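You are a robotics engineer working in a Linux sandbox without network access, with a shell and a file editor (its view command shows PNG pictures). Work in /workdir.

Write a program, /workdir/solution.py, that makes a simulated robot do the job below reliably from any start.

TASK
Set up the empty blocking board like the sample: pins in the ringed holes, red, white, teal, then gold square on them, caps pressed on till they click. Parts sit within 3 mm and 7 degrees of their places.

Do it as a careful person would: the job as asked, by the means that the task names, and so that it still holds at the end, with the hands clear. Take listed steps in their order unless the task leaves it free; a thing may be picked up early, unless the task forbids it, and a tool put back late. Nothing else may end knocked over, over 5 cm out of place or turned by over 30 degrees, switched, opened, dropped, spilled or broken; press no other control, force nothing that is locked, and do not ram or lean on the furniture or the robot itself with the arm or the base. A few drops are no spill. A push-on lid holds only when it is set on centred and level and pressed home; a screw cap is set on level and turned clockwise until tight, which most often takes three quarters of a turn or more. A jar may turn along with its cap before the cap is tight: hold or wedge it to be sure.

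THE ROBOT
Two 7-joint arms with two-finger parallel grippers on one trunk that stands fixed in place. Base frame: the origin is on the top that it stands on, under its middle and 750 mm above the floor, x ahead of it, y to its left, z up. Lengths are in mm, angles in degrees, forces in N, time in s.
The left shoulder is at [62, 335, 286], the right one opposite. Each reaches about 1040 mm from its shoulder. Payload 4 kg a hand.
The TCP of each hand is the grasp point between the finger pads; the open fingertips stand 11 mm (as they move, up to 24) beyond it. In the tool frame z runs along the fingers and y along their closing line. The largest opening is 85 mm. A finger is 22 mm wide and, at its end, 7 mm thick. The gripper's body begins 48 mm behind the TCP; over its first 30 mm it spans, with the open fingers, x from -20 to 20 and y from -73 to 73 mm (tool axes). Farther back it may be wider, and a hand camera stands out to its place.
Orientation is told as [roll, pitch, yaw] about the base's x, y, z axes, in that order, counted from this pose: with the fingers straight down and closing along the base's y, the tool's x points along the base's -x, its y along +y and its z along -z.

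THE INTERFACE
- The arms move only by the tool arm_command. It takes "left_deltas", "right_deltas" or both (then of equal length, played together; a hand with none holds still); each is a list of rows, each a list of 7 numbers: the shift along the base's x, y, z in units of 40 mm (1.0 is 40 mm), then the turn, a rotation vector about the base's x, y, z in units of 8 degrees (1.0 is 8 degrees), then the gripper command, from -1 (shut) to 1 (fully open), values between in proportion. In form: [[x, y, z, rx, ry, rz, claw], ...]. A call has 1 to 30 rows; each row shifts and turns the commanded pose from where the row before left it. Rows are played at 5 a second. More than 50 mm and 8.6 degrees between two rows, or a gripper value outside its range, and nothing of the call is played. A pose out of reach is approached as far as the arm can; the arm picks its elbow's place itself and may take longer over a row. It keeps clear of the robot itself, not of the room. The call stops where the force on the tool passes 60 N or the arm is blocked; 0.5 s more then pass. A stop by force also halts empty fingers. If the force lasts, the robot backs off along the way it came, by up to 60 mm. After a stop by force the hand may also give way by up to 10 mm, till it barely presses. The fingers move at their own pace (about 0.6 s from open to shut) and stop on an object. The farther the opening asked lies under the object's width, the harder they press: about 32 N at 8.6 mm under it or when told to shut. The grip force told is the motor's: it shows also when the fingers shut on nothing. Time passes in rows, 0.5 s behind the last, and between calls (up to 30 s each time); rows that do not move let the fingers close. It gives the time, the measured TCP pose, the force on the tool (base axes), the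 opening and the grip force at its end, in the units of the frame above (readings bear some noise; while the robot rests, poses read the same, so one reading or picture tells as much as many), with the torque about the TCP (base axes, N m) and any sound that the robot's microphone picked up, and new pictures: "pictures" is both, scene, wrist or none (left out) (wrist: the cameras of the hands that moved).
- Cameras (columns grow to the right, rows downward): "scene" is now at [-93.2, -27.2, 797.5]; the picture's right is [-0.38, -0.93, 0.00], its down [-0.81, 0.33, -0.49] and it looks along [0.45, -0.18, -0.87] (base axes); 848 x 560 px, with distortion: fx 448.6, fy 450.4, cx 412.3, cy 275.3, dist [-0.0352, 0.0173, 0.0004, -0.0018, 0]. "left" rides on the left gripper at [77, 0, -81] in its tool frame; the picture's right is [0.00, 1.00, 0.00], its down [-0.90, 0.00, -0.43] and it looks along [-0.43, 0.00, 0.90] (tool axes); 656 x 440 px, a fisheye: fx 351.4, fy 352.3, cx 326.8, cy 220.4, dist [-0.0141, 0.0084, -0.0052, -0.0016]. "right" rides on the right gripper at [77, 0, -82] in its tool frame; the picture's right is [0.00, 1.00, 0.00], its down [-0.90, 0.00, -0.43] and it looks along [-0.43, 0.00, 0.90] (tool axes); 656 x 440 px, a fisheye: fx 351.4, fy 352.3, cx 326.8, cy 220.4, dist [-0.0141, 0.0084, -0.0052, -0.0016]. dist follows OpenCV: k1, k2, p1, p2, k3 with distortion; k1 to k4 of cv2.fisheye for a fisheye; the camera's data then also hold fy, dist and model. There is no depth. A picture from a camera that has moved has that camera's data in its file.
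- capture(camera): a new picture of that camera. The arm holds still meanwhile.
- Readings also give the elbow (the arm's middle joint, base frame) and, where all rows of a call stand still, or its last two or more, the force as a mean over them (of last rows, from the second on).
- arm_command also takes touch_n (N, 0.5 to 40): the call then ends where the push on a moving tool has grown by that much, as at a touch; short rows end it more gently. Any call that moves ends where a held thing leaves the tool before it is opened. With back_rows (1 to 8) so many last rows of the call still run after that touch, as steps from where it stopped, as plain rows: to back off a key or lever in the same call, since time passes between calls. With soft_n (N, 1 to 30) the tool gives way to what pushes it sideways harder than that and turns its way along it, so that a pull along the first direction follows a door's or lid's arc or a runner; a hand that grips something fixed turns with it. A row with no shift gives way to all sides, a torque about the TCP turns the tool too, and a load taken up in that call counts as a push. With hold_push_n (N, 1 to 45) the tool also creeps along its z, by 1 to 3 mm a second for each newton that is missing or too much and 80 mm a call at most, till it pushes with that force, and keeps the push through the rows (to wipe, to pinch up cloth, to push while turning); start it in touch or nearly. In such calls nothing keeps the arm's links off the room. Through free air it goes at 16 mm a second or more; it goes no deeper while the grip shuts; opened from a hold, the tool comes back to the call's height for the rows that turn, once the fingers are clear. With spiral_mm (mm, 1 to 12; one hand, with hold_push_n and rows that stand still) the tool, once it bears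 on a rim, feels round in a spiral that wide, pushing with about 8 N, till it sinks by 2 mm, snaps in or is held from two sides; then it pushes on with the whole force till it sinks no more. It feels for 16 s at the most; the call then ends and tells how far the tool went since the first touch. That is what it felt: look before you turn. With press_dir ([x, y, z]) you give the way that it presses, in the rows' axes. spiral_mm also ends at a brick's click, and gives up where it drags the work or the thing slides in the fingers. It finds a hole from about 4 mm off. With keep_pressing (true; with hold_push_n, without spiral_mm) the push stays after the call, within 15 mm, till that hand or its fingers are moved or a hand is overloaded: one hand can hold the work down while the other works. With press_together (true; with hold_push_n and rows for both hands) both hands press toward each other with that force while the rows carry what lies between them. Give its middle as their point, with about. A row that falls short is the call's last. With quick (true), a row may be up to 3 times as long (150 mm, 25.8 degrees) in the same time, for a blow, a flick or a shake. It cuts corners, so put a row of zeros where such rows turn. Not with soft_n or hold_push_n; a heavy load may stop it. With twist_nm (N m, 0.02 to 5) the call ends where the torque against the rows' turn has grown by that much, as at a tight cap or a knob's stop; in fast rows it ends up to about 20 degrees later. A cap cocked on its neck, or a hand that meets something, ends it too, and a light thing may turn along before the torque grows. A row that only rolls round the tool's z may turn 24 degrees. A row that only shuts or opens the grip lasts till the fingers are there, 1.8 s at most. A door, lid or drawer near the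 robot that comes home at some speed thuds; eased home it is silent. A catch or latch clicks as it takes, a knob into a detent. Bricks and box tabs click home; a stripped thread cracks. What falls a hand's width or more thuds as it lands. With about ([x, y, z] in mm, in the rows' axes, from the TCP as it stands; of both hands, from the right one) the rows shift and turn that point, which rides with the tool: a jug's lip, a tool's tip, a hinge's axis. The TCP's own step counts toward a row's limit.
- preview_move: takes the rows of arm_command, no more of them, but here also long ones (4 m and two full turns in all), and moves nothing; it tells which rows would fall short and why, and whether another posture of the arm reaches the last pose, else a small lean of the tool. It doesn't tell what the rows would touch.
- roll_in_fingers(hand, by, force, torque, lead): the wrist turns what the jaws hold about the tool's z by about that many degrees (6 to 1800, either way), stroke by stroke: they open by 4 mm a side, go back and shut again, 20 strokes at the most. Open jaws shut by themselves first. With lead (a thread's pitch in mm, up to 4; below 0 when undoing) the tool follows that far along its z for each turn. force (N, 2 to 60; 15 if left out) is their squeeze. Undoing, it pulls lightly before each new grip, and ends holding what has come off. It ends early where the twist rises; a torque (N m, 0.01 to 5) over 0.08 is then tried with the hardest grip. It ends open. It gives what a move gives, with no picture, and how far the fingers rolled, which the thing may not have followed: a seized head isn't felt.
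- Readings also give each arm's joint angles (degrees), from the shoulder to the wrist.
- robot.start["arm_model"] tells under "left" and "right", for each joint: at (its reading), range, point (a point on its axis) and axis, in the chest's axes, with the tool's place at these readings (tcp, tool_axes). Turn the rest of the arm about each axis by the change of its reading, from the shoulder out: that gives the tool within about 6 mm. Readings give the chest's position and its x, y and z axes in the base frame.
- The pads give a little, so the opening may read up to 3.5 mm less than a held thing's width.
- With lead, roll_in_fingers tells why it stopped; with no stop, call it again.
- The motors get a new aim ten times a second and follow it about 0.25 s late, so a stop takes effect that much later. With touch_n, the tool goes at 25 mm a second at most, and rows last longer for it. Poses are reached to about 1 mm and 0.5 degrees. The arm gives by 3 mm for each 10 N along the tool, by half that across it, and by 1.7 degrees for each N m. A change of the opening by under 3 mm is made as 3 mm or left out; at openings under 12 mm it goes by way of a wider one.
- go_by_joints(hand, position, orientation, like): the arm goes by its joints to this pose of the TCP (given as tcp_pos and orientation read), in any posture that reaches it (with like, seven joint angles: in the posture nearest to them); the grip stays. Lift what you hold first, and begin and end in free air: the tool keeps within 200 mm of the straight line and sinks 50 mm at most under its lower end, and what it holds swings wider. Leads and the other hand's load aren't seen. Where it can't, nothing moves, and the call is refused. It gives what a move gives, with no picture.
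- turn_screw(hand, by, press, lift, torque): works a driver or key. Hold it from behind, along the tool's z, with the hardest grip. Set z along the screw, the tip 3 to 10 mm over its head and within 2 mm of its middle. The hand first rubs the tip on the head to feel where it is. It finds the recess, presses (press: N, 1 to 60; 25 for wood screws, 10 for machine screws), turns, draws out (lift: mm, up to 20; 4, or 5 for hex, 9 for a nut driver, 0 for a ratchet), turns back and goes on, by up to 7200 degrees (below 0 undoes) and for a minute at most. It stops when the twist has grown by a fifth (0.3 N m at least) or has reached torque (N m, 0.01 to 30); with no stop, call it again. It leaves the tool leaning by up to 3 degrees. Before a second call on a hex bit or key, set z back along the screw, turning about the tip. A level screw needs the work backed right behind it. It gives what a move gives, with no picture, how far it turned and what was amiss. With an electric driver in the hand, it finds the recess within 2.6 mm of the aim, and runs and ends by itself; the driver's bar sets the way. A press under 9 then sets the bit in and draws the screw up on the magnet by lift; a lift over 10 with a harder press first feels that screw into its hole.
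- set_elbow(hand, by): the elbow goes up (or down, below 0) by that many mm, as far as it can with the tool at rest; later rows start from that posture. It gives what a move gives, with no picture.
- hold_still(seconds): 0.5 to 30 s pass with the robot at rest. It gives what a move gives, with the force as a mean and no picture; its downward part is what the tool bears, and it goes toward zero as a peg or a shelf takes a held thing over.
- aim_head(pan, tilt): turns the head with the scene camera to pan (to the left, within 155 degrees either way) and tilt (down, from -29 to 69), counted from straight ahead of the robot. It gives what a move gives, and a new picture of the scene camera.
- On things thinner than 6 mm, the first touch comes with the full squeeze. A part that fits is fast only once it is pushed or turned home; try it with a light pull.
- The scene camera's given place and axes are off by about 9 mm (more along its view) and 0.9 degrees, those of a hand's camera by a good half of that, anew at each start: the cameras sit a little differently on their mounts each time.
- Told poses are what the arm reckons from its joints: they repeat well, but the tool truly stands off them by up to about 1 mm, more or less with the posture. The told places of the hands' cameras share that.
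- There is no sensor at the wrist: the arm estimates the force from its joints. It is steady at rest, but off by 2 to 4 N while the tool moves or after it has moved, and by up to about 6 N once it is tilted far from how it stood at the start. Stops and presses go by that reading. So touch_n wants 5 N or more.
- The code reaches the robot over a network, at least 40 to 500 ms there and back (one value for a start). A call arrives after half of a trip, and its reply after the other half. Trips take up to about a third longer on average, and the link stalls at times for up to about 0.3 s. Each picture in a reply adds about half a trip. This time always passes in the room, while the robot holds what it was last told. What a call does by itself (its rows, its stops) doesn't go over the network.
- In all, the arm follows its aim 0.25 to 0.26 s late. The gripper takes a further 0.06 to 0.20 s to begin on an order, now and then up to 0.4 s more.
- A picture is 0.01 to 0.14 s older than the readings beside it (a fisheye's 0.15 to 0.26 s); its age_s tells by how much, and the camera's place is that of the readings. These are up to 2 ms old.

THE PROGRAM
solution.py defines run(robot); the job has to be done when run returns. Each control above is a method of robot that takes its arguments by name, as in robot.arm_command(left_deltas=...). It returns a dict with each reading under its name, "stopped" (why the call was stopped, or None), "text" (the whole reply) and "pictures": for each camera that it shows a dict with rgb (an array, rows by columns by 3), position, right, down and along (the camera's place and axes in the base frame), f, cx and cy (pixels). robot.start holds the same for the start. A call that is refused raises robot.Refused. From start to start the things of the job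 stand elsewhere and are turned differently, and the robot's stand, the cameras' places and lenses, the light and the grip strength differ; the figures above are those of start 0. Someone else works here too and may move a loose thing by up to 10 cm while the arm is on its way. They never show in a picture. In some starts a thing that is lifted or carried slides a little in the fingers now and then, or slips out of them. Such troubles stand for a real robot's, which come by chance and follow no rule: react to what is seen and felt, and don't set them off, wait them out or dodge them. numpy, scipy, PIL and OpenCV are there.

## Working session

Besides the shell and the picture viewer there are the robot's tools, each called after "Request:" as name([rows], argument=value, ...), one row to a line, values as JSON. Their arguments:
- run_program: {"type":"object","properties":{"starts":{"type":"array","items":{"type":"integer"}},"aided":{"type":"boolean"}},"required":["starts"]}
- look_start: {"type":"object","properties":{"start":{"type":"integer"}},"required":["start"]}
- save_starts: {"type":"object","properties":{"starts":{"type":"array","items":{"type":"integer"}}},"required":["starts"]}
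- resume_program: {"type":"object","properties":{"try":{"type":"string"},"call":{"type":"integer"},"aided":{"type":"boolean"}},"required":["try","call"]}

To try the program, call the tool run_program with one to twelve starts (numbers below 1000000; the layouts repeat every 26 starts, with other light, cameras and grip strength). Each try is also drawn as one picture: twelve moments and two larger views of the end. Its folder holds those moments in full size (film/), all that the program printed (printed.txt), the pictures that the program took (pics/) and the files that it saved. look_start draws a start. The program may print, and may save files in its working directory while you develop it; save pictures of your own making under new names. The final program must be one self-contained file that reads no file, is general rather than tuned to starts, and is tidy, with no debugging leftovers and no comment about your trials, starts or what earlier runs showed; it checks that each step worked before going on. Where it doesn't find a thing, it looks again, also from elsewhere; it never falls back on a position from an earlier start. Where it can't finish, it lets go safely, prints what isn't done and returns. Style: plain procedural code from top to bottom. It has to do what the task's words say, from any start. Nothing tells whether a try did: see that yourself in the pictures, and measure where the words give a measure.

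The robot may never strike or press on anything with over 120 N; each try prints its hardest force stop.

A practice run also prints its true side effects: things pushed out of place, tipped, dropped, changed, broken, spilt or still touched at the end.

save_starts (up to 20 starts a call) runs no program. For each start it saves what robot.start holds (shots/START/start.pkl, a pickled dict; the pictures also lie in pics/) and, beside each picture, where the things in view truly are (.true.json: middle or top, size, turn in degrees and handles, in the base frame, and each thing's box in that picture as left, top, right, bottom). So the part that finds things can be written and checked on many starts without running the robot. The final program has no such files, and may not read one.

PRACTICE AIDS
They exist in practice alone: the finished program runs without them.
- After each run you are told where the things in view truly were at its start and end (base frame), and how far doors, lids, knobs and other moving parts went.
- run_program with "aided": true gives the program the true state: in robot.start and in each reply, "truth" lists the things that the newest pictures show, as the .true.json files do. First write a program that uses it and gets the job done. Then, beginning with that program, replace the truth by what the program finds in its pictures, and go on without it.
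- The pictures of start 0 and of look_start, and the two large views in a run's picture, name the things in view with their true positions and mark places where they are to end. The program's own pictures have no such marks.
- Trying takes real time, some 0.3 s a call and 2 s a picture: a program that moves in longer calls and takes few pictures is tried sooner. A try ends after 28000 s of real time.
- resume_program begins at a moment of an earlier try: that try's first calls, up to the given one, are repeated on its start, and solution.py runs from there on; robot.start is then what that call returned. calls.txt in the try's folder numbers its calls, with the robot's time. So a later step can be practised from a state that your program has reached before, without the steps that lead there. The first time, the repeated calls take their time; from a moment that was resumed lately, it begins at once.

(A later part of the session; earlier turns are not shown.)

View /tmp/a.png

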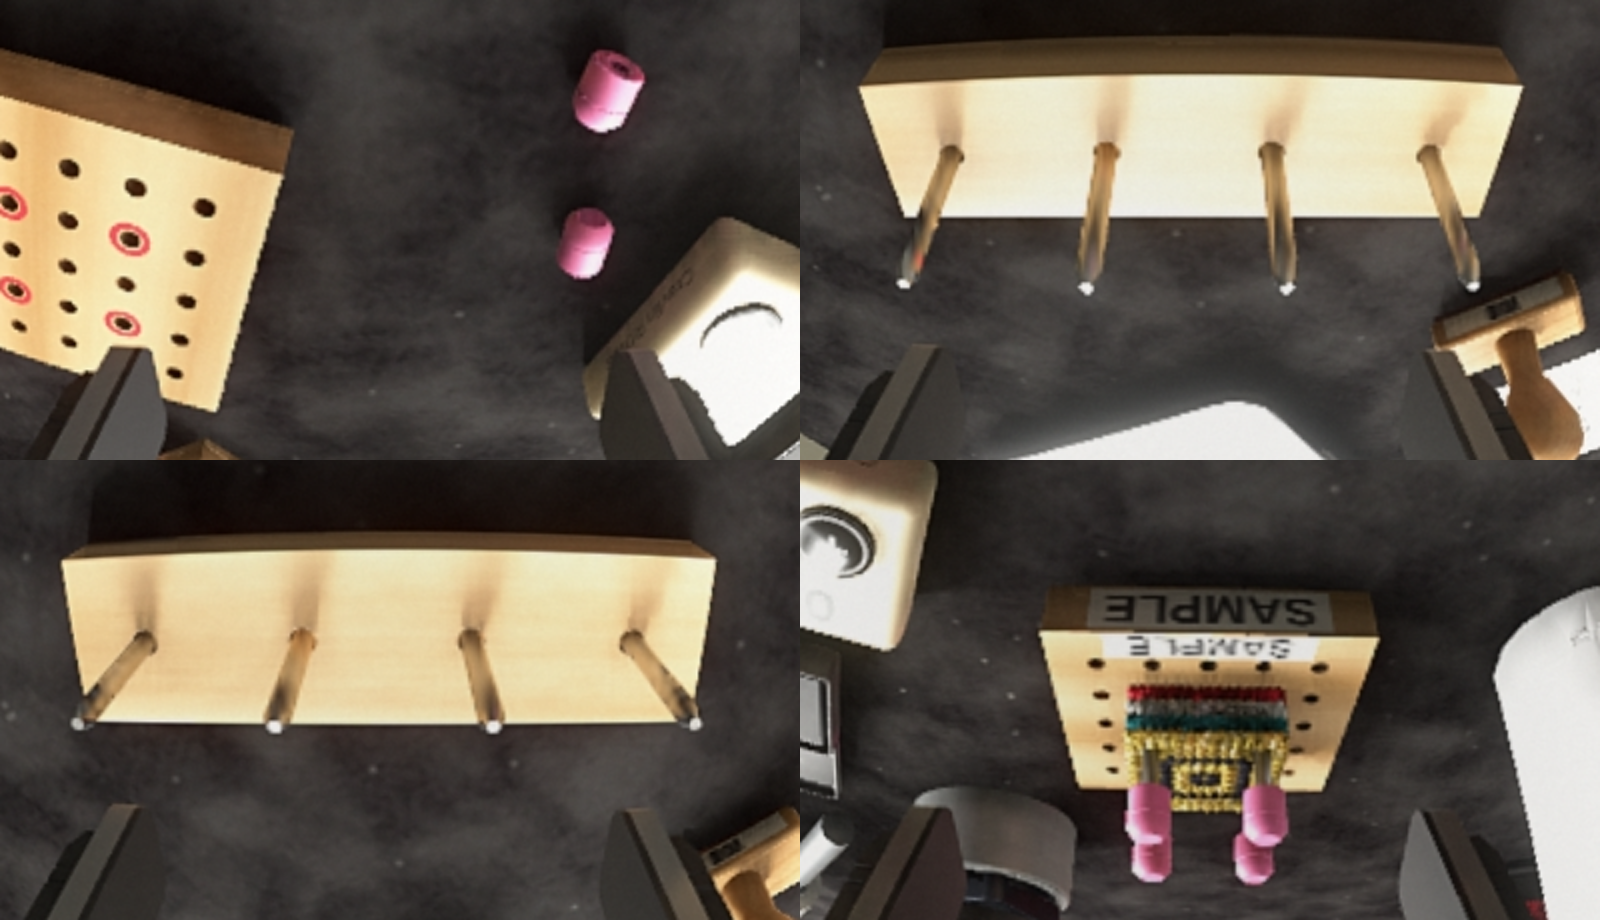

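```bash
cd /workdir; mkdir -p src; cat > src/a_geom.py <<'E'
"""Set up the blocking board: four pins, four granny squares, four caps."""
import cv2
import numpy as np
from scipy import ndimage
from scipy.optimize import least_squares
from scipy.spatial.transform import Rotation

# Sizes of the parts, in mm.
BOARD_TOP, BOARD_HALF, PITCH, HOLE_R = 22.0, 55.0, 19.0, 3.2
GRID = np.array([(i, j) for i in range(-2, 3) for j in range(-2, 3)]) * PITCH
CORNERS = np.array([(1, 1), (-1, 1), (-1, -1), (1, -1)]) * PITCH

DOWN = np.diag([-1.0, 1.0, -1.0])
UP = np.array([0.0, 0.0, 1.0])
S = {}


# ---------------------------------------------------------------- geometry

def turn(vector):
    """Rotation matrix of a rotation vector in degrees."""
    return Rotation.from_rotvec(np.radians(vector)).as_matrix()


def turn_between(start, end):
    return np.degrees(Rotation.from_matrix(end @ start.T).as_rotvec())


def attitude(yaw, pitch=0.0):
    """Tool axes; a positive pitch raises the camera, a negative one lowers it."""
    return turn([0, 0, yaw]) @ turn([0, pitch, 0]) @ DOWN


def heading(yaw):
    return np.array([np.cos(np.radians(yaw)), np.sin(np.radians(yaw)), 0.0])


def bearing(vector):
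    return np.degrees(np.arctan2(vector[1], vector[0]))


def wrap(angle, period=360.0):
    return (angle + period / 2) % period - period / 2


def unit(vector):
    return vector / np.linalg.norm(vector, axis=-1, keepdims=True)


def placed(frame, local, up=0.0):
    """Base points of plane points in a level frame (x, y, z, yaw)."""
    local = np.asarray(local, float)
    return (np.asarray(frame[:3]) + local[..., :1] * heading(frame[3])
            + local[..., 1:2] * heading(frame[3] + 90) + up * UP)


def mesh(half_u, half_v, step):
    u, v = np.meshgrid(np.arange(-half_u, half_u + 1e-6, step), np.arange(-half_v, half_v + 1e-6, step))
    return np.stack([u, v], -1)


def circle(count):
    a = np.arange(count) * 2 * np.pi / count
    return np.stack([np.cos(a), np.sin(a)], -1)


# ----------------------------------------------------------------- cameras

def mounted(picture, fix):
    """The picture's camera, with the error of its mount (shift, turn) taken out."""
    axes = np.array([picture['right'], picture['down'], picture['along']], float)
    u, _, vt = np.linalg.svd(axes)
    axes = u @ vt
    return dict(picture, eye=picture['position'] + fix[:3] @ axes, axes=turn(fix[3:]) @ axes, told=picture)


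def project(cam, points):
    q = (points - cam['eye']) @ cam['axes'].T
    k = cam['dist']
    if cam['model'] == 'fisheye':
        r = np.hypot(q[..., 0], q[..., 1]) + 1e-9
        t = np.minimum(np.arctan2(r, q[..., 2]), 1.45)
        t2 = t * t
        s = t * (1 + t2 * (k[0] + t2 * (k[1] + t2 * (k[2] + t2 * k[3])))) / r
        x, y = q[..., 0] * s, q[..., 1] * s
    else:
        depth = np.maximum(q[..., 2], 1.0)
        a, b = q[..., 0] / depth, q[..., 1] / depth
        r2 = np.minimum(a * a + b * b, 2.0)
        s = 1 + r2 * (k[0] + r2 * (k[1] + r2 * k[4]))
        x = a * s + 2 * k[2] * a * b + k[3] * (r2 + 2 * a * a)
        y = b * s + k[2] * (r2 + 2 * b * b) + 2 * k[3] * a * b
    return np.stack([cam['f'] * x + cam['cx'], cam['fy'] * y + cam['cy']], -1)


def rays(cam, pixels):
    """Unit directions, in the base frame, of pixels."""
    pixels = np.asarray(pixels, float)
    matrix = np.array([[cam['f'], 0, cam['cx']], [0, cam['fy'], cam['cy']], [0, 0, 1.0]])
    undo = cv2.fisheye.undistortPoints if cam['model'] == 'fisheye' else cv2.undistortPoints
    flat = undo(pixels.reshape(-1, 1, 2), matrix, np.asarray(cam['dist'], float)).reshape(-1, 2)
    return unit(np.c_[flat, np.ones(len(flat))] @ cam['axes']).reshape(pixels.shape[:-1] + (3,))


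def on_level(cam, pixels, z):
    d = rays(cam, pixels)
    return cam['eye'] + d * ((z - cam['eye'][2]) / np.minimum(d[..., 2:], -1e-3))


def sample(image, pixels):
    """Image values at pixel positions; NaN outside the picture."""
    flat = pixels.reshape(-1, 2).astype(np.float32)
    count = len(flat)
    flat = np.vstack([flat, np.zeros((-count % 512, 2), np.float32)]).reshape(-1, 512, 2)
    values = cv2.remap(np.asarray(image, np.float32), flat, None, cv2.INTER_LINEAR,
                       borderMode=cv2.BORDER_CONSTANT, borderValue=(np.nan,) * 4)
    return values.reshape((-1,) + image.shape[2:])[:count].reshape(pixels.shape[:-1] + image.shape[2:])


def colours_at(cam, points):
    return sample(cam['rgb'], project(cam, points))


def disc_mean(image, outer, inner=-1.0):
    n = int(np.ceil(outer))
    r = np.linalg.norm(mesh(n, n, 1), axis=-1)
    kernel = ((r <= outer) & (r > inner)).astype(np.float32)
    return cv2.filter2D(image, -1, kernel / kernel.sum())


def peaks(score, least, apart):
    """Rows and columns of the local maxima above a level, the highest first."""
    top = (score >= ndimage.maximum_filter(score, apart)) & (score > least)
    rows, cols = np.nonzero(top)
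    order = np.argsort(-score[rows, cols])
    return rows[order], cols[order]


def steepest(profiles, offsets):
    """Where along each profile (last axis) the value rises fastest, and how fast per mm."""
    slope = np.nan_to_num(np.gradient(profiles, offsets, axis=-1))
    slope = np.maximum(ndimage.gaussian_filter1d(slope, 1.0, axis=-1), 0)
    best = slope.max(-1)
    near = np.abs(np.arange(len(offsets)) - slope.argmax(-1)[..., None]) <= 5
    weight = np.maximum(slope - 0.5 * best[..., None], 0) * near + 1e-9
    whole = np.isfinite(profiles).all(-1)
    return (weight * offsets).sum(-1) / weight.sum(-1), best * whole
E
cat > src/b_board.py <<'E'


# --------------------------------------------------------------- the board

def is_wood(rgb):
    r, g, b = np.moveaxis(np.nan_to_num(rgb), -1, 0)
    return (r > 70) & (g > 0.55 * r) & (g < 1.04 * r) & (b < 0.96 * g + 3) & (b > 0.2 * r)


def grid_guesses(cam, near, reach):
    """Frames of the hole grids seen within reach of a place, with their counts of holes."""
    step = 0.8
    spots = placed([near[0], near[1], BOARD_TOP, 0], mesh(reach + 50, reach + 50, step))
    red = np.nan_to_num(colours_at(cam, spots)[..., 0])
    around = -ndimage.maximum_filter(-cv2.GaussianBlur(red, (0, 0), 1.0), 1)
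    ring = np.full_like(red, 255)
    for du, dv in circle(8) * 7.6 / step:
        ring = np.minimum(ring, ndimage.shift(around, (round(dv), round(du)), order=0))
    score = (ring - disc_mean(red, 2.4 / step)) / (ring + 25)
    rows, cols = peaks(score, 0.14, 11)
    holes = spots[rows, cols, :2][:120] @ [1, 1j]
    lattice = GRID @ [1, 1j] / PITCH
    found = []
    gaps = holes[None] - holes[:, None]
    for i, j in zip(*np.nonzero((np.abs(np.abs(gaps) - PITCH) < 2.6) & (gaps.real > 0))):
        origin, pace = holes[i], gaps[i, j]
        for span in (2.6, 6.0):
            index = (holes - origin) / pace
            cell = np.round(index)
            good = (np.abs(index - cell) < 0.16) & (np.abs(cell) < span)
            origin, pace = np.linalg.lstsq(np.c_[np.ones(good.sum()), cell[good]], holes[good], rcond=None)[0]
            if abs(abs(pace) - PITCH) > 2.6:
                break
        else:
            offset = cell[good][None] - lattice[:, None]
            counts = (np.maximum(abs(offset.real), abs(offset.imag)) < 2.5).sum(1)
            for k in np.nonzero(counts >= max(counts.max(), 5))[0]:
                centre = origin + pace * lattice[k]
                frame = np.array([centre.real, centre.imag, BOARD_TOP, np.degrees(np.angle(pace))])
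                frame[:3] = cam['eye'] + (frame[:3] - cam['eye']) * PITCH / abs(pace)
                wood = is_wood(colours_at(cam, placed(frame, mesh(48, 48, 12)))).mean()
                found.append((counts[k] + 4 * wood, frame))
    found.sort(key=lambda item: -item[0])
    kept = []
    for count, frame in found:
        if all(np.linalg.norm(frame[:2] - other[:2]) > 90 for _, other in kept):
            kept.append((count, frame))
    return kept


def hole_centres(cam, frame, which):
    """Pixels of those holes of the grid whose round edge shows, and their indices."""
    spokes, radii = circle(24), np.arange(1.4, 5.2, 0.15)
    local = GRID[which, None, None] + spokes[:, None] * radii[:, None]
    profiles = sample(cam['rgb'][..., 0], project(cam, placed(frame, local)))
    radius, strength = steepest(profiles, radii)
    kept, centres = [], []
    for k, r, s, profile in zip(which, radius, strength, np.nan_to_num(profiles)):
        use = (s > 0.12 * profile[:, -1].max() + 3) & (profile[:, -1] > 0.55 * profile[:, -1].max())
        design = np.c_[spokes, np.ones(len(spokes))]
        for slack in (0.8, 0.45, 0.3):
            if use.sum() < 18:
                break
            fit = np.linalg.lstsq(design[use], r[use], rcond=None)[0]
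            use &= np.abs(design @ fit - r) < slack
        else:
            if use.sum() >= 18 and abs(fit[2] - HOLE_R) < 0.7:
                kept.append(k)
                centres.append(GRID[k] + fit[:2])
    return np.array(kept, int), project(cam, placed(frame, np.reshape(centres, (-1, 2))))


def fit_board(cam, frame, which=np.arange(25)):
    """The board's frame refined on its holes, with the holes used; None if too few agree."""
    for _ in range(3):
        kept, pixels = hole_centres(cam, frame, which)
        if len(kept) < 4:
            return None
        level = frame[2]
        fit = least_squares(lambda f: np.r_[(project(cam, placed(f, GRID[kept])) - pixels).ravel(),
                                            0.03 * (f[2] - level)], frame, loss='soft_l1', f_scale=0.5)
        frame = fit.x
    good = np.linalg.norm(fit.fun[:-1].reshape(-1, 2), axis=1) < 1.8
    if good.sum() < 4 or np.ptp(GRID[kept[good]], axis=0).min() == 0:
        return None
    return frame, kept[good], pixels[good]


def solve_mount(views):
    """The error of the hand camera's mount, from views (picture, frame, holes, pixels) of the board."""
    def misfit(x):
        out = [0.02 * x[:3], 0.2 * x[3:6], [2.0 * (x[8] - BOARD_TOP)]]
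        for picture, frame, kept, pixels in views:
            board = np.r_[x[6:9], frame[3] + wrap(x[9] - frame[3], 90)]
            out.append((project(mounted(picture, x[:6]), placed(board, GRID[kept])) - pixels).ravel())
        return np.concatenate(out)
    fit = least_squares(misfit, np.r_[np.zeros(6), views[0][1]])
    return fit.x[:6], fit.x[6:], np.sqrt(np.mean(fit.fun[7:] ** 2))
E
cat > dev.py <<'E'
import glob, pickle, time, sys, json, os
for f in sorted(glob.glob('/workdir/src/[a-y]_*.py')): exec(compile(open(f).read(), f, 'exec'))
np.set_printoptions(precision=2, suppress=True, linewidth=170)
def save(f, im): cv2.imwrite(f, np.nan_to_num(np.asarray(im,float)).clip(0,255).astype(np.uint8)[..., ::-1])
E
cat > t1.py <<'E'
from dev import *
L=pickle.load(open('runs/004_start0/log.pkl','rb'))
views=[]
for i in range(15):
    pic=L['v%d'%i]['pic']; cam=mounted(pic,np.zeros(6))
    t=time.time(); g=grid_guesses(cam,(412,-201),100); r=fit_board(cam,g[0][1])
    print(i,g,r[0],len(r[1]),round(time.time()-t,2))
    views.append((pic,*r))
for sub in [range(15),range(8),[0,2,4,6],[0,2,4,6,7],[1,3,5],[0,2,4,6,9,11],[2,4,10,12],[0,2,4,6,10,12]]:
    fix,b,rms=solve_mount([views[i] for i in sub]); print(list(sub),fix,b,rms)
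fix,b,rms=solve_mount(views)
for i,v in enumerate(views):
    cam=mounted(v[0],fix); r=fit_board(cam,b)
    e=project(cam,placed(r[0],GRID[r[1]]))-r[2]
    print(i,r[0]-b,len(r[1]),e.std().round(2))
E
python3 t1.py
```

```text
0 [(np.float64(28.753086419753085), array([ 419.47, -203.65,   12.66,   47.51]))] [ 419.17 -203.88   13.41   47.42] 25 0.24
1 [(np.float64(28.753086419753085), array([ 419.08, -198.49,   13.72,  -42.58]))] [ 419.2  -198.55   13.68  -42.62] 25 0.11
2 [(np.float64(28.65432098765432), array([ 415.28, -195.55,   13.69,   47.31]))] [ 415.39 -195.4    13.48   47.39] 25 0.11
3 [(np.float64(28.753086419753085), array([ 410.08, -195.11,   12.47,   47.26])), (np.float64(5.987654320987654), array([ 306.84, -168.65,   29.21,  -16.03]))] [ 410.4  -195.55   13.57   47.34] 25 0.11
4 [(np.float64(28.753086419753085), array([ 406.76, -198.99,   13.83,   47.22]))] [ 406.83 -199.11   13.92   47.37] 25 0.12
5 [(np.float64(28.85185185185185), array([ 406.78, -204.23,   13.61,   46.84]))] [ 407.01 -204.39   13.78   47.37] 25 0.13
6 [(np.float64(28.950617283950617), array([ 411.01, -207.2 ,   14.26,  -42.7 ]))] [ 411.1  -207.82   13.96  -42.63] 23 0.12
7 [(np.float64(28.80246913580247), array([ 405.89, -199.23,   13.17,   47.3 ]))] [ 406.41 -199.42   14.26   47.31] 25 0.12
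8 [(np.float64(28.85185185185185), array([ 412.93, -198.06,    8.94,  -42.72]))] [ 413.06 -198.18   11.49  -42.64] 25 0.12
9 [(np.float64(28.753086419753085), array([ 415.23, -199.25,   10.5 ,   47.4 ]))] [ 415.25 -199.29   11.39   47.35] 25 0.12
10 [(np.float64(28.80246913580247), array([ 415.14, -203.  ,   11.61,  -42.74]))] [ 415.15 -203.41   11.08  -42.66] 25 0.12
11 [(np.float64(27.17283950617284), array([ 415.4 , -192.6 ,   17.11,   47.27]))] [ 415.45 -192.34   16.79   47.42] 20 0.11Traceback (most recent call last):
  File "/workdir/t1.py", line 7, in <module>
    print(i,g,r[0],len(r[1]),round(time.time()-t,2))
              ~^^^
TypeError: 'NoneType' object is not subscriptable
```

```bash
cd /workdir; cat > t1.py <<'E'
from dev import *
L=pickle.load(open('runs/004_start0/log.pkl','rb'))
views={}
for i in range(15):
    pic=L['v%d'%i]['pic']; cam=mounted(pic,np.zeros(6))
    t=time.time(); g=grid_guesses(cam,(412,-201),100); r=fit_board(cam,g[0][1])
    if r: views[i]=(pic,*r)
    else: print(i,g)
for sub in [list(views),range(8),[0,2,4,6],[0,2,4,6,7],[1,3,5],[0,2,4,6,9,11],[2,4,10,11],[0,2,4,6,10,13]]:
    fix,b,rms=solve_mount([views[i] for i in sub]); print(list(sub),fix,b,rms)
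fix,b,rms=solve_mount(list(views.values()))
for i in range(15):
    cam=mounted(L['v%d'%i]['pic'],fix); r=fit_board(cam,b)
    if not r: continue
    e=project(cam,placed(r[0],GRID[r[1]]))-r[2]
    print(i,r[0]-b,len(r[1]),e.std().round(2))
save('/tmp/a.png',np.hstack([L['v12']['pic']['rgb'],L['v10']['pic']['rgb']]))
E
python3 t1.py
```

```text
12 [(np.float64(23.34567901234568), array([ 415.05, -194.21,   22.11,  -43.03]))]
[0, 1, 2, 3, 4, 5, 6, 7, 8, 9, 10, 11, 13, 14] [  2.54  -0.44 -10.46  -0.56   0.1    0.43] [ 413.08 -201.53   21.89   47.78] 0.27472411614885434
[0, 1, 2, 3, 4, 5, 6, 7] [  2.74  -0.16 -10.56  -0.63   0.15   0.32] [ 413.12 -201.54   22.04   47.65] 0.2799896177640147
[0, 2, 4, 6] [  3.32  -0.29 -10.48  -0.57   0.35  -0.12] [ 413.1  -201.58   22.02   47.18] 0.33849307016718017
[0, 2, 4, 6, 7] [  2.66  -0.04 -10.53  -0.66   0.13   0.36] [ 413.1  -201.57   22.02   47.7 ] 0.30706721423435873
[1, 3, 5] [  0.14  -0.49 -10.57  -0.56  -0.7    2.16] [ 413.17 -201.48   22.01  -40.33] 0.16731244769429696
[0, 2, 4, 6, 9, 11] [  2.28  -0.47 -10.24  -0.57   0.     0.61] [ 413.09 -201.56   21.68   47.98] 0.2987794091029522
[2, 4, 10, 11] [  2.72  -0.21 -10.49  -0.59   0.09   0.45] [ 412.88 -201.56   21.94   47.82] 0.21021337008295937
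[0, 2, 4, 6, 10, 13] [  2.67  -0.29 -10.53  -0.58   0.14   0.23] [ 413.07 -201.58   21.99   47.58] 0.3055483201669646
0 [-0.15 -0.08 -0.22  0.05] 25 0.1
1 [ 0.09  0.15  0.07 -0.  ] 25 0.08
2 [ 0.09 -0.09 -0.09  0.02] 25 0.07
3 [ 0.16  0.02  0.   -0.03] 25 0.08
4 [ 0.05  0.18  0.29 -0.01] 25 0.09
5 [-0.02 -0.02  0.11 -0.01] 25 0.09
6 [ 0.28  0.01  0.37 -0.01] 24 0.1
7 [ 0.05 -0.05  0.27 -0.06] 25 0.1
8 [-0.04  0.17  0.01  0.01] 25 0.05
9 [-0.06  0.05 -0.05 -0.  ] 25 0.07
10 [-0.19 -0.21 -0.05  0.01] 25 0.07
11 [ 0.14  0.03 -0.21 -0.01] 20 0.13
13 [-0.07  0.01 -0.15 -0.04] 24 0.1
14 [-0.04  0.11 -0.04  0.01] 25 0.08
```

View /tmp/a.png

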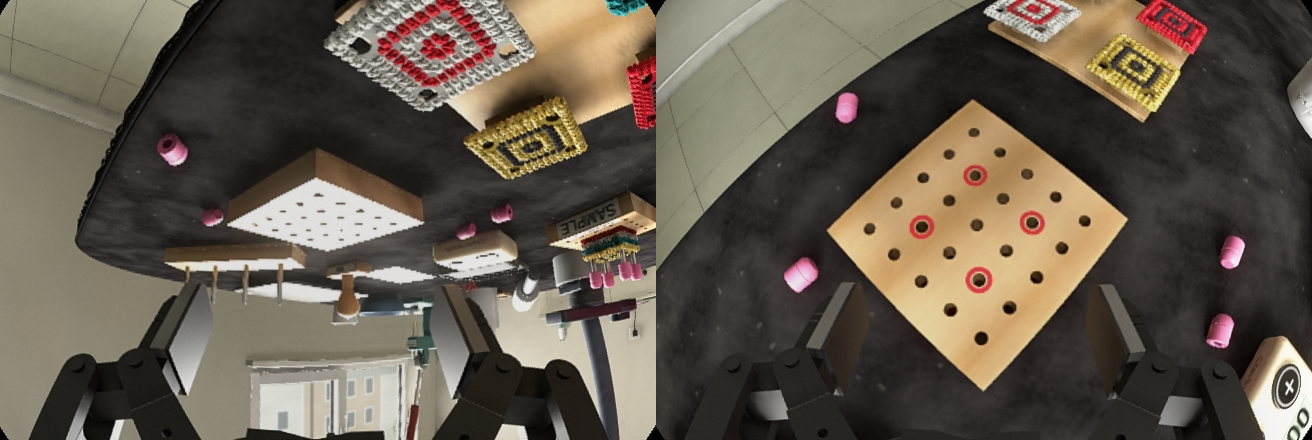

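```bash
cd /workdir; cat > src/c_rack.py <<'E'


# ---------------------------------------------------------------- the rack

RACK_TOP, RACK_HALF = 20.0, np.array([90.0, 25.0])
SLOTS = np.array([(-67.5, 0), (-22.5, 0), (22.5, 0), (67.5, 0)])


def best_rectangle(mask, spots, half, yaws, band=8.0):
    """The frame whose rectangle the mask fills best and least spills out of, with that score."""
    step = np.linalg.norm(spots[0, 1] - spots[0, 0])
    size = np.ceil((np.linalg.norm(half) + 1.5 * band) / step) * step
    plane = mesh(size, size, step)
    best = (-1.0, None)
    for yaw in yaws:
        beyond = (np.abs(plane @ np.array([heading(yaw)[:2], heading(yaw + 90)[:2]]).T) - half).max(-1)
        inside, outside = beyond < 0, (beyond > 0.25 * band) & (beyond < 1.25 * band)
        kernel = inside / inside.sum() - outside / outside.sum()
        score = cv2.filter2D(mask.astype(np.float32), -1, kernel.astype(np.float32), borderType=cv2.BORDER_CONSTANT)
        at = np.unravel_index(score.argmax(), score.shape)
        if score[at] > best[0]:
            best = (float(score[at]), np.r_[spots[at], yaw])
    return best


def fit_block(cam, frame, half):
    """The frame of a light block on the dark table, refined on its outline, and the share of it seen."""
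    frame = np.array(frame, float)
    for reach in (9.0, 4.0, 2.0):
        offsets = np.linspace(-reach, reach, 41)
        edges = []
        for k in range(4):
            normal = np.round(circle(4)[k])
            depth, length = half[k % 2], half[1 - k % 2]
            along = np.arange(-length + 4, length - 3, 3.0)[:, None] * [-normal[1], normal[0]]
            faces = (cam['eye'] - placed(frame, normal * depth)) @ heading(frame[3] + 90 * k) > 0
            drop = -frame[2] if faces else 0.0
            local = along[:, None] + normal * (depth - offsets)[:, None]
            red = colours_at(cam, placed(frame, local, drop))[..., 0]
            shift, strength = steepest(np.sqrt(np.minimum(red, 170)), offsets)
            for point, strong in zip(placed(frame, along + normal * (depth - shift)[:, None], drop), strength):
                if strong > 0.35:
                    edges.append((point[0], point[1], k, depth))
        if len(edges) < 20:
            return frame, 0.0
        edges = np.array(edges)

        def misfit(x):
            a = np.radians(x[2] + 90 * edges[:, 2])
            out = (edges[:, 0] - x[0]) * np.cos(a) + (edges[:, 1] - x[1]) * np.sin(a) - edges[:, 3] - x[3]
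            return np.r_[out, x[3], 0.02 * (x[:2] - frame[:2])]
        fit = least_squares(misfit, [frame[0], frame[1], frame[3], 0.0], loss='cauchy', f_scale=0.1 * reach + 0.1)
        frame[[0, 1, 3]] = fit.x[:3]
    return frame, (np.abs(fit.fun[:-3]) < 0.8).sum() * 3.0 / (4 * np.sum(half) - 28)


def rack_guess(cam, near, reach):
    spots = placed([near[0], near[1], RACK_TOP, 0], mesh(reach + 100, reach + 100, 2.5))
    rgb = colours_at(cam, spots)
    return best_rectangle(is_wood(rgb) | (np.nan_to_num(rgb).min(-1) > 215), spots, RACK_HALF,
                          np.arange(0, 180, 4), 12.0)
E
cat > src/m_motion.py <<'E'


# ------------------------------------------------------------------ motion

def heard(reply):
    """Keep a reply's readings."""
    S['reply'] = reply
    S['at'] = np.array(reply['right_tcp_pos'], float)
    S['axes'] = Rotation.from_euler('xyz', reply['right_orientation'], degrees=True).as_matrix() @ DOWN
    S['force'] = np.array(reply['right_force'], float)
    S['width'] = reply['right_gripper_width']
    return reply


def forget_aim():
    S['aim'] = (S['at'], S['axes'])


def rows_between(start, end, claw, pace, spin):
    shift, swing = end[0] - start[0], turn_between(start[1], end[1])
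    count = int(max(1, np.ceil(np.linalg.norm(shift) / pace), np.ceil(np.linalg.norm(swing) / spin)))
    return [[*map(float, shift / count / 40), *map(float, swing / count / 8), claw] for _ in range(count)]


def play(rows, **options):
    """Play rows on the working arm; gives why it stopped, or None."""
    for first in range(0, len(rows), 30):
        reply = heard(S['robot'].arm_command(right_deltas=rows[first:first + 30], **options))
        if reply['stopped']:
            forget_aim()
            return reply['stopped']
    return None


def move(place, axes=None, pace=35.0, spin=8.0, rest=0, **options):
    """Go straight to a pose, pace mm and spin degrees a row at most, then rest for some rows."""
    end = (np.array(place, float), S['aim'][1] if axes is None else axes)
    rows = rows_between(S['aim'], end, S['claw'], pace, spin) + [[0] * 6 + [S['claw']]] * rest
    S['aim'] = end
    return play(rows, **options)


def grip(opening, rest=2):
    S['claw'] = float(np.clip(opening / 42.5 - 1, -1, 1))
    play([[0] * 6 + [S['claw']]] * (1 + rest))


def look():
    """A picture of the hand camera, with its mount's error taken out."""
    return mounted(S['robot'].capture(camera='right')['pictures']['right'], S['fix'])


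def viewpoint(target, axes, distance):
    """The TCP's place from which the hand camera has the target in the middle of its picture."""
    return np.asarray(target[:3]) - axes @ (np.array([77.0, 0, -82]) + distance * np.array([-0.43, 0, 0.9]))
E
cat > dbg.py <<'E'
import pickle, time
np.set_printoptions(precision=2, suppress=True, linewidth=170)
LOG = {}
def brief(tag=''):
    r = S['reply']
    print(tag, 't', r['time_s'], 'err', S['at'] - S['aim'][0], 'p', S['at'], 'o', r['right_orientation'], 'F', r['right_force'], 'w', r['right_gripper_width'], 'g', r['right_grasp_force'], r['stopped'] or '', *[l for l in r['text'].split('\n') if not l.startswith(('left', 'right', 'chest', 'head', 'time'))])
def shot(name):
    r = S['robot'].capture(camera='right')
    LOG[name] = dict(pic=r['pictures']['right'], fix=S['fix'], at=S['at'], axes=S['axes'], truth=r.get('truth'))
    S['truth'] = r.get('truth')
    pickle.dump(LOG, open('log.pkl', 'wb'))
    return mounted(r['pictures']['right'], S['fix'])
def true(name):
    return [(t['centre'], t.get('yaw'), t.get('tilt')) for t in S['truth'] if t['name'] == name]
def dinit(robot, fix=None):
    S.update(robot=robot, fix=np.zeros(6) if fix is None else np.array(fix), truth=robot.start.get('truth'))
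    heard(robot.start); forget_aim()
    S['claw'] = -1.0 if robot.start['right_grasp_force'] > 5 else S['width'] / 42.65 - 1
E
cat > mk.sh <<'E'
#!/bin/bash
# mk.sh exp.py : library + debug helpers + experiment
cat /workdir/src/[a-y]_*.py /workdir/dbg.py "$1" > /workdir/solution.py
E
chmod +x mk.sh
cat > t2.py <<'E'
from dev import *
fix=np.array([2.54,-0.44,-10.46,-0.56,0.1,0.43])
L=pickle.load(open('runs/004_start0/log.pkl','rb'));L.update(pickle.load(open('runs/003_start0/log.pkl','rb')))
for k in ['rack','rack2','rack3','r150c','r110','b200']:
    cam=mounted(L[k]['pic'],fix); t=time.time()
    s,f=rack_guess(cam,(500,-50),100); print(k,s,f,fit_block(cam,f,RACK_HALF),time.time()-t)
E
python3 t2.py
cat > e1.py <<'E'
def run(robot):
    dinit(robot,[2.54,-0.44,-10.46,-0.56,0.1,0.43])
    l=np.array(robot.start['left_tcp_pos'])
    robot.arm_command(left_deltas=rows_between((l,DOWN),(np.array([400,330,340.]),DOWN),1,40,8))
    board=np.array([413.08,-201.53,22,47.78]); rack=np.array([531,-36,20,13.])
    A=attitude(103)
    move([480,-120,200],A)
    for k in range(4):
        grip(30)
        move(viewpoint(rack,A,190),A,rest=4); cam=shot('rack%d'%k); rack,q=fit_block(cam,rack,RACK_HALF); print(rack,q)
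        p=placed(rack,SLOTS[k]); p[2]=100
        move(p,rest=2); brief('above'); p[2]=70
        move(p,pace=10,rest=3,touch_n=8); brief('down'); 
        if k==0: shot('pre%d'%k)
        grip(0); brief('grip'); off=S['at']-p
        p[2]=105; move(p,pace=8,rest=2); brief('lift')
        shot('held%d'%k)
        p[2]=150; move(p)
        h=placed(board,CORNERS[k]); h[2]=150; move(h); h[2]=100; move(h,rest=4); cam=shot('hover%d'%k)
        r=fit_board(cam,board); board=r[0]; print(board,len(r[1]),true('blocking pin'))
        h=placed(board,CORNERS[k])+off; 
        for z in (92,89.5,86,80,74,68):
            h[2]=z; st=move(h,pace=2,touch_n=6,rest=0); brief('z%d'%z)
            if st: break
        shot('in%d'%k)
        grip(20); brief('open'); move(S['at']+[0,0,60]); shot('after%d'%k); print(true('blocking pin'),true('blocking board'))
        move(S['at']+[0,0,30])
E
./mk.sh e1.py
```

```text
rack 0.801644504070282 [532.5 -42.5  20.   16. ] (array([531.32, -36.55,  20.  ,  13.56]), np.float64(0.9722222222222222)) 0.614501953125
rack2 0.887468695640564 [532.5 -37.5  20.   16. ] (array([528.21, -34.91,  20.  ,  13.51]), np.float64(0.7916666666666666)) 0.57033371925354
rack3 0.9550037384033203 [530.  -37.5  20.   12. ] (array([530.99, -36.72,  20.  ,  13.5 ]), np.float64(0.9861111111111112)) 0.5879020690917969
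r150c 0.8994596004486084 [530.  -37.5  20.   12. ] (array([531.14, -36.79,  20.  ,  13.76]), np.float64(0.8958333333333334)) 0.5834298133850098
r110 0.8497960567474365 [530. -40.  20.  16.] (array([530.56, -36.23,  20.  ,  13.85]), np.float64(0.9583333333333334)) 0.5814282894134521
b200 0.7044897675514221 [525.  -37.5  20.   16. ] (array([530.8 , -34.82,  20.  ,  13.83]), np.float64(0.7083333333333334)) 0.5417799949645996
```

Request:
run_program(starts=[0], aided=true)

```text
start 0: the program ran to its end; ended at 122 s after 95 calls; force stops 0; side effects: none; picture: runs/005_start0/film.png
truly, at the start (base frame, mm): blocking board middle [412.0, -201.0, 11.0], turned -132.0 degrees; blocking pin middle [465.0, -52.0, 36.0], turned 13.0 degrees; blocking pin middle [509.0, -42.0, 36.0], turned 13.0 degrees; blocking pin middle [553.0, -31.0, 36.0], turned 13.0 degrees; blocking pin middle [596.0, -21.0, 36.0], turned 13.0 degrees; granny square middle [245.0, -388.0, 19.0], turned 50.0 degrees; granny square middle [372.0, -377.0, 19.0], turned 50.0 degrees; granny square middle [314.0, -446.0, 19.0], turned 50.0 degrees; granny square middle [303.0, -319.0, 19.0], turned 50.0 degrees; pin cap middle [510.0, -177.0, 7.0], turned -140.0 degrees; pin cap middle [272.0, -143.0, 7.0], turned -117.0 degrees; pin cap middle [255.0, -189.0, 7.0], turned 52.0 degrees; pin cap middle [501.0, -289.0, 7.0], turned 95.0 degrees; pin rack middle [531.0, -36.0, 10.0], turned 13.0 degrees; drying stand middle [308.0, -383.0, 8.0], turned 50.0 degrees; rubber stamp middle [382.0, 28.0, 39.0], turned 45.0 degrees
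truly, at the end (base frame, mm): blocking board middle [412.0, -201.0, 11.0], turned -132.0 degrees; blocking pin middle [411.0, -175.0, 38.0], turned 13.0 degrees; blocking pin middle [385.0, -203.0, 38.0], turned 13.0 degrees; blocking pin middle [413.0, -228.0, 38.0], turned 13.0 degrees; blocking pin middle [439.0, -200.0, 38.0], turned 13.0 degrees; granny square middle [245.0, -388.0, 19.0], turned 50.0 degrees; granny square middle [372.0, -377.0, 19.0], turned 50.0 degrees; granny square middle [314.0, -446.0, 19.0], turned 50.0 degrees; granny square middle [303.0, -319.0, 19.0], turned 50.0 degrees; pin cap middle [510.0, -177.0, 7.0], turned -140.0 degrees; pin cap middle [272.0, -143.0, 7.0], turned -117.0 degrees; pin cap middle [255.0, -189.0, 7.0], turned 52.0 degrees; pin cap middle [501.0, -289.0, 7.0], turned 95.0 degrees; pin rack middle [530.0, -37.0, 10.0], turned 13.0 degrees; zero key middle [260.0, -72.0, 25.0], slid to -0.0 (shut 0.0, open 2.0); count key middle [232.0, -100.0, 25.0], slid to -0.0 (shut 0.0, open 2.0)
truly, parts that move: press ram slides from 0 (shut) to 24 (open) mm: -0 at the start, -0 to -0 on the way, -0 at the end; zero key slides from 0 (shut) to 2 (open) mm: -0 at the start, -0 to -0 on the way, -0 at the end; kitchen scale tare button slides from 0 (shut) to 2 (open) mm: -0 at the start, -0 to -0 on the way, -0 at the end; count key slides from 0 (shut) to 2 (open) mm: -0 at the start, -0 to -0 on the way, -0 at the end
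 tool changed by as much as was asked; the commanded pose now lies on the row's line, as far along as the tool got stopped in row 3 (right hand): the force on the tool changed by as much as was asked; the commanded pose now lies on the row's line, as far along as the tool got
open t 90.4 err [0. 0. 0.] p [ 413.4 -229.1   72.5] o [0.0, 0.2, 103.0] F [-1.3, 1.5, 1.1] w 20.1 g 0.2 
[([411.0, -175.0, 38.0], 13.0, 0), ([385.0, -203.0, 38.0], 13.0, 0), ([413.0, -228.0, 38.0], 13.0, 0), ([596.0, -21.0, 36.0], 13.0, 0)] [([412.0, -201.0, 11.0], -132.0, 0)]
[530.65 -36.77  20.    13.49] 1.0
above t 98.6 err [-0.48 -0.27 -0.2 ] p [595.8 -21.3  99.8] o [0.0, 0.2, 103.0] F [-1.8, 0.4, 1.3] w 29.9 g 0.0 
down t 101.1 err [-0.68  0.03  0.  ] p [595.6 -21.   70. ] o [0.0, 0.2, 103.0] F [-1.3, 1.5, 0.6] w 29.9 g 0.1 
grip t 102.7 err [-0.68  0.03  0.1 ] p [595.6 -21.   70.1] o [0.0, 0.2, 103.0] F [-1.2, 1.5, 0.7] w 6.1 g 30.3 
lift t 104.8 err [-0.38 -0.07  0.4 ] p [595.9 -21.1 105.4] o [0.0, 0.2, 103.0] F [-1.5, 2.1, -1.5] w 6.1 g 30.4 
[ 412.53 -201.74   21.87   47.84] 17 [([411.0, -175.0, 38.0], 13.0, 0), ([385.0, -203.0, 38.0], 13.0, 0), ([413.0, -228.0, 38.0], 13.0, 0), ([439.0, -200.0, 66.0], 13.0, 0)]
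z92 t 111.9 err [-0.58  0.28  0.6 ] p [ 438.1 -200.1   92.6] o [0.0, 0.2, 103.0] F [-1.2, 1.9, 1.0] w 6.1 g 29.6 
z89 t 112.9 err [-0.38  0.38  0.2 ] p [ 438.3 -200.    89.7] o [0.0, 0.2, 103.0] F [-1.3, 1.2, 0.6] w 6.1 g 30.5 
z86 t 114.0 err [-0.18  0.48  0.6 ] p [ 438.5 -199.9   86.6] o [-0.1, 0.2, 103.0] F [0.0, 1.3, 0.1] w 6.1 g 29.9 
z80 t 115.2 err [-0.08  0.28  0.2 ] p [ 438.6 -200.1   80.2] o [0.0, 0.2, 103.0] F [-0.3, 0.5, 0.9] w 6.1 g 30.0 
z74 t 116.5 err [-0.08  0.28  0.  ] p [ 438.6 -200.1   74. ] o [0.0, 0.2, 103.0] F [-1.2, 0.9, -1.4] w 6.1 g 30.5 
z68 t 117.9 err [0. 0. 0.] p [ 438.8 -200.2   72.1] o [-0.1, 0.1, 103.0] F [-0.6, 1.3, -0.5] w 6.1 g 30.3 stopped in row 3 (right hand): the force on the tool changed by as much as was asked; the commanded pose now lies on the row's line, as far along as the tool got stopped in row 3 (right hand): the force on the tool changed by as much as was asked; the commanded pose now lies on the row's line, as far along as the tool got
open t 119.6 err [ 0.   0.  -0.1] p [ 438.8 -200.2   72. ] o [0.0, 0.1, 103.0] F [-0.9, 1.1, -0.8] w 20.1 g 0.0 
[([411.0, -175.0, 38.0], 13.0, 0), ([385.0, -203.0, 38.0], 13.0, 0), ([413.0, -228.0, 38.0], 13.0, 0), ([439.0, -200.0, 38.0], 13.0, 0)] [([412.0, -201.0, 11.0], -132.0, 0)]
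```

```bash
cd /workdir; cat $(ls -d runs/* | tail -1)/printed.txt | cut -c1-260
```

```text
[531.1  -36.73  20.    13.47] 0.9791666666666666
above t 12.5 err [-0.26 -0.75  0.4 ] p [465.2 -53.2 100.4] o [0.0, -0.2, 103.0] F [-0.4, 1.1, 0.8] w 30.3 g 0.0 
down t 14.9 err [-0.46 -0.75  0.6 ] p [465.  -53.2  70.6] o [0.0, -0.2, 103.0] F [-1.5, 1.4, 0.8] w 30.3 g 0.0 
grip t 16.8 err [-0.36 -0.65  0.6 ] p [465.1 -53.1  70.6] o [0.0, -0.2, 103.0] F [-1.5, 1.4, 0.8] w 6.1 g 30.3 
lift t 18.9 err [-0.16 -0.65  0.6 ] p [465.3 -53.1 105.6] o [0.0, -0.2, 103.0] F [-2.9, 0.4, -0.1] w 6.1 g 30.4 
[ 413.12 -201.38   21.73   47.77] 24 [([411.0, -174.0, 66.0], 13.0, 0), ([509.0, -42.0, 36.0], 13.0, 0), ([553.0, -31.0, 36.0], 13.0, 0), ([596.0, -21.0, 36.0], 13.0, 0)]
z92 t 25.5 err [-0.16 -0.31 -0.3 ] p [ 411.3 -175.5   91.7] o [0.0, -0.2, 103.0] F [-1.1, 1.6, 0.2] w 6.1 g 30.1 
z89 t 26.5 err [ 0.04 -0.21  0.4 ] p [ 411.5 -175.4   89.9] o [0.0, -0.2, 103.0] F [-1.1, 1.7, 0.4] w 6.1 g 30.2 
z86 t 27.6 err [ 0.04 -0.11  0.8 ] p [ 411.5 -175.3   86.8] o [0.0, -0.2, 103.0] F [-1.1, 0.9, -0.1] w 6.1 g 30.1 
z80 t 28.8 err [-0.26 -0.41 -0.1 ] p [ 411.2 -175.6   79.9] o [0.0, -0.2, 103.0] F [-0.7, 1.1, 0.5] w 6.1 g 29.9 
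z74 t 30.1 err [-0.36 -0.51  0.6 ] p [ 411.1 -175.7   74.6] o [0.0, -0.2, 102.9] F [-0.7, 1.9, 1.3] w 6.1 g 29.5 
z68 t 31.4 err [0. 0. 0.] p [ 411.4 -175.4   72.7] o [0.0, -0.2, 103.0] F [-1.3, 1.4, 1.2] w 6.1 g 29.6 stopped in row 3 (right hand): the force on the tool changed by as much as was asked; the commanded pose now lies on the row's line, as far along as the too
open t 33.1 err [0. 0. 0.] p [ 411.4 -175.4   72.7] o [0.0, -0.2, 103.0] F [-1.5, 1.4, 0.8] w 20.1 g 0.2 
[([411.0, -175.0, 38.0], 13.0, 0), ([509.0, -42.0, 36.0], 13.0, 0), ([553.0, -31.0, 36.0], 13.0, 0), ([596.0, -21.0, 36.0], 13.0, 0)] [([412.0, -201.0, 11.0], -132.0, 0)]
[531.03 -36.3   20.    13.43] 0.9722222222222222
above t 40.9 err [-0.34 -0.08  0.5 ] p [508.8 -41.6 100.5] o [0.0, 0.0, 103.0] F [-2.1, 1.6, 1.7] w 29.9 g 0.0 
down t 43.3 err [-0.24 -0.58 -0.1 ] p [508.9 -42.1  69.9] o [0.0, 0.0, 103.0] F [-1.9, 1.5, 0.9] w 29.9 g 0.0 
grip t 44.9 err [-0.24 -0.48  0.  ] p [508.9 -42.   70. ] o [0.0, 0.0, 103.0] F [-1.9, 1.5, 1.0] w 6.1 g 30.3 
lift t 47.0 err [-0.14 -0.58  0.1 ] p [509.  -42.1 105.1] o [0.0, 0.0, 103.0] F [-1.5, 0.4, -0.3] w 6.1 g 30.3 
[ 412.94 -201.38   21.66   47.84] 22 [([411.0, -175.0, 38.0], 13.0, 0), ([386.0, -203.0, 66.0], 13.0, 0), ([553.0, -31.0, 36.0], 13.0, 0), ([596.0, -21.0, 36.0], 13.0, 0)]
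z92 t 54.1 err [-0.86  0.09 -0.3 ] p [ 385.  -203.1   91.7] o [0.1, 0.0, 103.0] F [-1.5, 0.8, 1.1] w 6.1 g 29.7 
z89 t 55.1 err [-0.76 -0.91  0.  ] p [ 385.1 -204.1   89.5] o [0.1, 0.0, 102.9] F [-2.6, 1.4, 0.0] w 6.1 g 30.5 
z86 t 56.2 err [-0.26 -0.31  0.  ] p [ 385.6 -203.5   86. ] o [-0.1, -0.1, 102.9] F [-0.9, 2.0, 0.8] w 6.1 g 29.6 
z80 t 57.5 err [-0.46  0.29 -0.5 ] p [ 385.4 -202.9   79.5] o [0.0, 0.0, 103.0] F [-1.0, 1.3, 1.0] w 6.1 g 29.8 
z74 t 58.7 err [-0.16 -0.41 -0.3 ] p [ 385.7 -203.6   73.7] o [0.0, -0.1, 102.9] F [-0.9, 1.1, 0.8] w 6.1 g 30.4 
z68 t 60.1 err [0. 0. 0.] p [ 385.7 -203.4   71.9] o [0.0, -0.1, 103.0] F [-0.4, 0.8, 0.5] w 6.1 g 29.8 stopped in row 3 (right hand): the force on the tool changed by as much as was asked; the commanded pose now lies on the row's line, as far along as the too
open t 61.8 err [0.  0.1 0. ] p [ 385.7 -203.3   71.9] o [0.1, 0.0, 103.0] F [-0.2, 0.8, -0.1] w 20.1 g 0.0 
[([411.0, -175.0, 38.0], 13.0, 0), ([385.0, -203.0, 38.0], 13.0, 0), ([553.0, -31.0, 36.0], 13.0, 0), ([596.0, -21.0, 36.0], 13.0, 0)] [([412.0, -201.0, 11.0], -132.0, 0)]
[531.19 -36.7   20.    13.51] 0.9930555555555556
above t 69.7 err [-0.67 -0.36 -0.3 ] p [552.4 -31.8  99.7] o [0.1, 0.2, 103.0] F [-1.4, 1.0, 0.7] w 29.9 g 0.0 
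down t 72.1 err [-0.57 -0.46  0.5 ] p [552.5 -31.9  70.5] o [0.0, 0.2, 103.0] F [-1.6, 1.4, 1.2] w 29.9 g 0.1 
grip t 73.8 err [-0.57 -0.46  0.6 ] p [552.5 -31.9  70.6] o [0.0, 0.2, 103.0] F [-1.6, 1.5, 1.3] w 6.1 g 29.7 
lift t 75.8 err [-0.87 -0.66  0.4 ] p [552.2 -32.1 105.4] o [0.1, 0.2, 103.0] F [-1.7, 0.9, -1.1] w 6.1 g 29.5 
[ 412.68 -201.59   21.83   47.86] 16 [([411.0, -175.0, 38.0], 13.0, 0), ([385.0, -203.0, 38.0], 13.0, 0), ([414.0, -228.0, 66.0], 13.0, 0), ([596.0, -21.0, 36.0], 13.0, 0)]
z92 t 82.8 err [-0.36 -0.62  0.8 ] p [ 413.1 -229.5   92.8] o [0.1, 0.2, 102.9] F [-2.4, 1.0, 0.7] w 6.1 g 29.8 
z89 t 83.9 err [-0.56 -0.72  0.9 ] p [ 412.9 -229.6   90.4] o [0.0, 0.2, 102.9] F [-1.6, 1.6, 0.8] w 6.1 g 30.3 
z86 t 84.9 err [-0.06 -0.22  0.6 ] p [ 413.4 -229.1   86.6] o [-0.1, 0.2, 103.0] F [0.5, 1.0, 1.1] w 6.1 g 30.6 
z80 t 86.2 err [ 0.04 -0.32  0.5 ] p [ 413.5 -229.2   80.5] o [0.0, 0.2, 103.0] F [-0.4, 1.1, 1.6] w 6.1 g 29.7 
z74 t 87.4 err [-0.36 -0.32  0.5 ] p [ 413.1 -229.2   74.5] o [-0.1, 0.3, 102.9] F [-0.3, 1.5, 0.7] w 6.1 g 30.1 
z68 t 88.7 err [0. 0. 0.] p [ 413.4 -229.1   72.5] o [0.0, 0.2, 103.0] F [-1.0, 1.3, 1.5] w 6.1 g 30.4 stopped in row 3 (right hand): the force on the tool changed by as much as was asked; the commanded pose now lies on the row's line, as far along as the tool
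open t 90.4 err [0. 0. 0.] p [ 413.4 -229.1   72.5] o [0.0, 0.2, 103.0] F [-1.3, 1.5, 1.1] w 20.1 g 0.2 
[([411.0, -175.0, 38.0], 13.0, 0), ([385.0, -203.0, 38.0], 13.0, 0), ([413.0, -228.0, 38.0], 13.0, 0), ([596.0, -21.0, 36.0], 13.0, 0)] [([412.0, -201.0, 11.0], -132.0, 0)]
[530.65 -36.77  20.    13.49] 1.0
above t 98.6 err [-0.48 -0.27 -0.2 ] p [595.8 -21.3  99.8] o [0.0, 0.2, 103.0] F [-1.8, 0.4, 1.3] w 29.9 g 0.0 
down t 101.1 err [-0.68  0.03  0.  ] p [595.6 -21.   70. ] o [0.0, 0.2, 103.0] F [-1.3, 1.5, 0.6] w 29.9 g 0.1 
grip t 102.7 err [-0.68  0.03  0.1 ] p [595.6 -21.   70.1] o [0.0, 0.2, 103.0] F [-1.2, 1.5, 0.7] w 6.1 g 30.3 
lift t 104.8 err [-0.38 -0.07  0.4 ] p [595.9 -21.1 105.4] o [0.0, 0.2, 103.0] F [-1.5, 2.1, -1.5] w 6.1 g 30.4 
[ 412.53 -201.74   21.87   47.84] 17 [([411.0, -175.0, 38.0], 13.0, 0), ([385.0, -203.0, 38.0], 13.0, 0), ([413.0, -228.0, 38.0], 13.0, 0), ([439.0, -200.0, 66.0], 13.0, 0)]
z92 t 111.9 err [-0.58  0.28  0.6 ] p [ 438.1 -200.1   92.6] o [0.0, 0.2, 103.0] F [-1.2, 1.9, 1.0] w 6.1 g 29.6 
z89 t 112.9 err [-0.38  0.38  0.2 ] p [ 438.3 -200.    89.7] o [0.0, 0.2, 103.0] F [-1.3, 1.2, 0.6] w 6.1 g 30.5 
z86 t 114.0 err [-0.18  0.48  0.6 ] p [ 438.5 -199.9   86.6] o [-0.1, 0.2, 103.0] F [0.0, 1.3, 0.1] w 6.1 g 29.9 
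z80 t 115.2 err [-0.08  0.28  0.2 ] p [ 438.6 -200.1   80.2] o [0.0, 0.2, 103.0] F [-0.3, 0.5, 0.9] w 6.1 g 30.0 
z74 t 116.5 err [-0.08  0.28  0.  ] p [ 438.6 -200.1   74. ] o [0.0, 0.2, 103.0] F [-1.2, 0.9, -1.4] w 6.1 g 30.5 
z68 t 117.9 err [0. 0. 0.] p [ 438.8 -200.2   72.1] o [-0.1, 0.1, 103.0] F [-0.6, 1.3, -0.5] w 6.1 g 30.3 stopped in row 3 (right hand): the force on the tool changed by as much as was asked; the commanded pose now lies on the row's line, as far along as the t
open t 119.6 err [ 0.   0.  -0.1] p [ 438.8 -200.2   72. ] o [0.0, 0.1, 103.0] F [-0.9, 1.1, -0.8] w 20.1 g 0.0 
[([411.0, -175.0, 38.0], 13.0, 0), ([385.0, -203.0, 38.0], 13.0, 0), ([413.0, -228.0, 38.0], 13.0, 0), ([439.0, -200.0, 38.0], 13.0, 0)] [([412.0, -201.0, 11.0], -132.0, 0)]
```

```bash
cd /workdir; sed -i "s/r\['stopped'\] or '', \*/(r['stopped'] or '')[:70], */; s/if not l.startswith(('left', 'right', 'chest', 'head', 'time'))/if not l.startswith(('left', 'right', 'chest', 'head', 'time', 'stopped'))/" dbg.py; cat > show.py <<'E'
from dev import *
# show.py run scale x0,y0,x1,y1 cols names...
L=pickle.load(open(glob.glob(f'runs/{sys.argv[1]}*/log.pkl')[0],'rb'))
sc=float(sys.argv[2]); c=[int(v) for v in sys.argv[3].split(',')]; cols=int(sys.argv[4])
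ims=[]
for k in sys.argv[5:]:
    im=cv2.resize(L[k]['pic']['rgb'][c[1]:c[3],c[0]:c[2]],None,fx=sc,fy=sc,interpolation=cv2.INTER_CUBIC)
    cv2.putText(im,k,(4,14),0,0.5,(255,255,0),1); ims.append(im)
while len(ims)%cols: ims.append(ims[0]*0)
save('/tmp/a.png',np.vstack([np.hstack(ims[i:i+cols]) for i in range(0,len(ims),cols)]))
E
python3 show.py 005 2 200,130,456,380 3 pre0 held0 hover0 hover3 in3 after3
```

```text
(no output)
```

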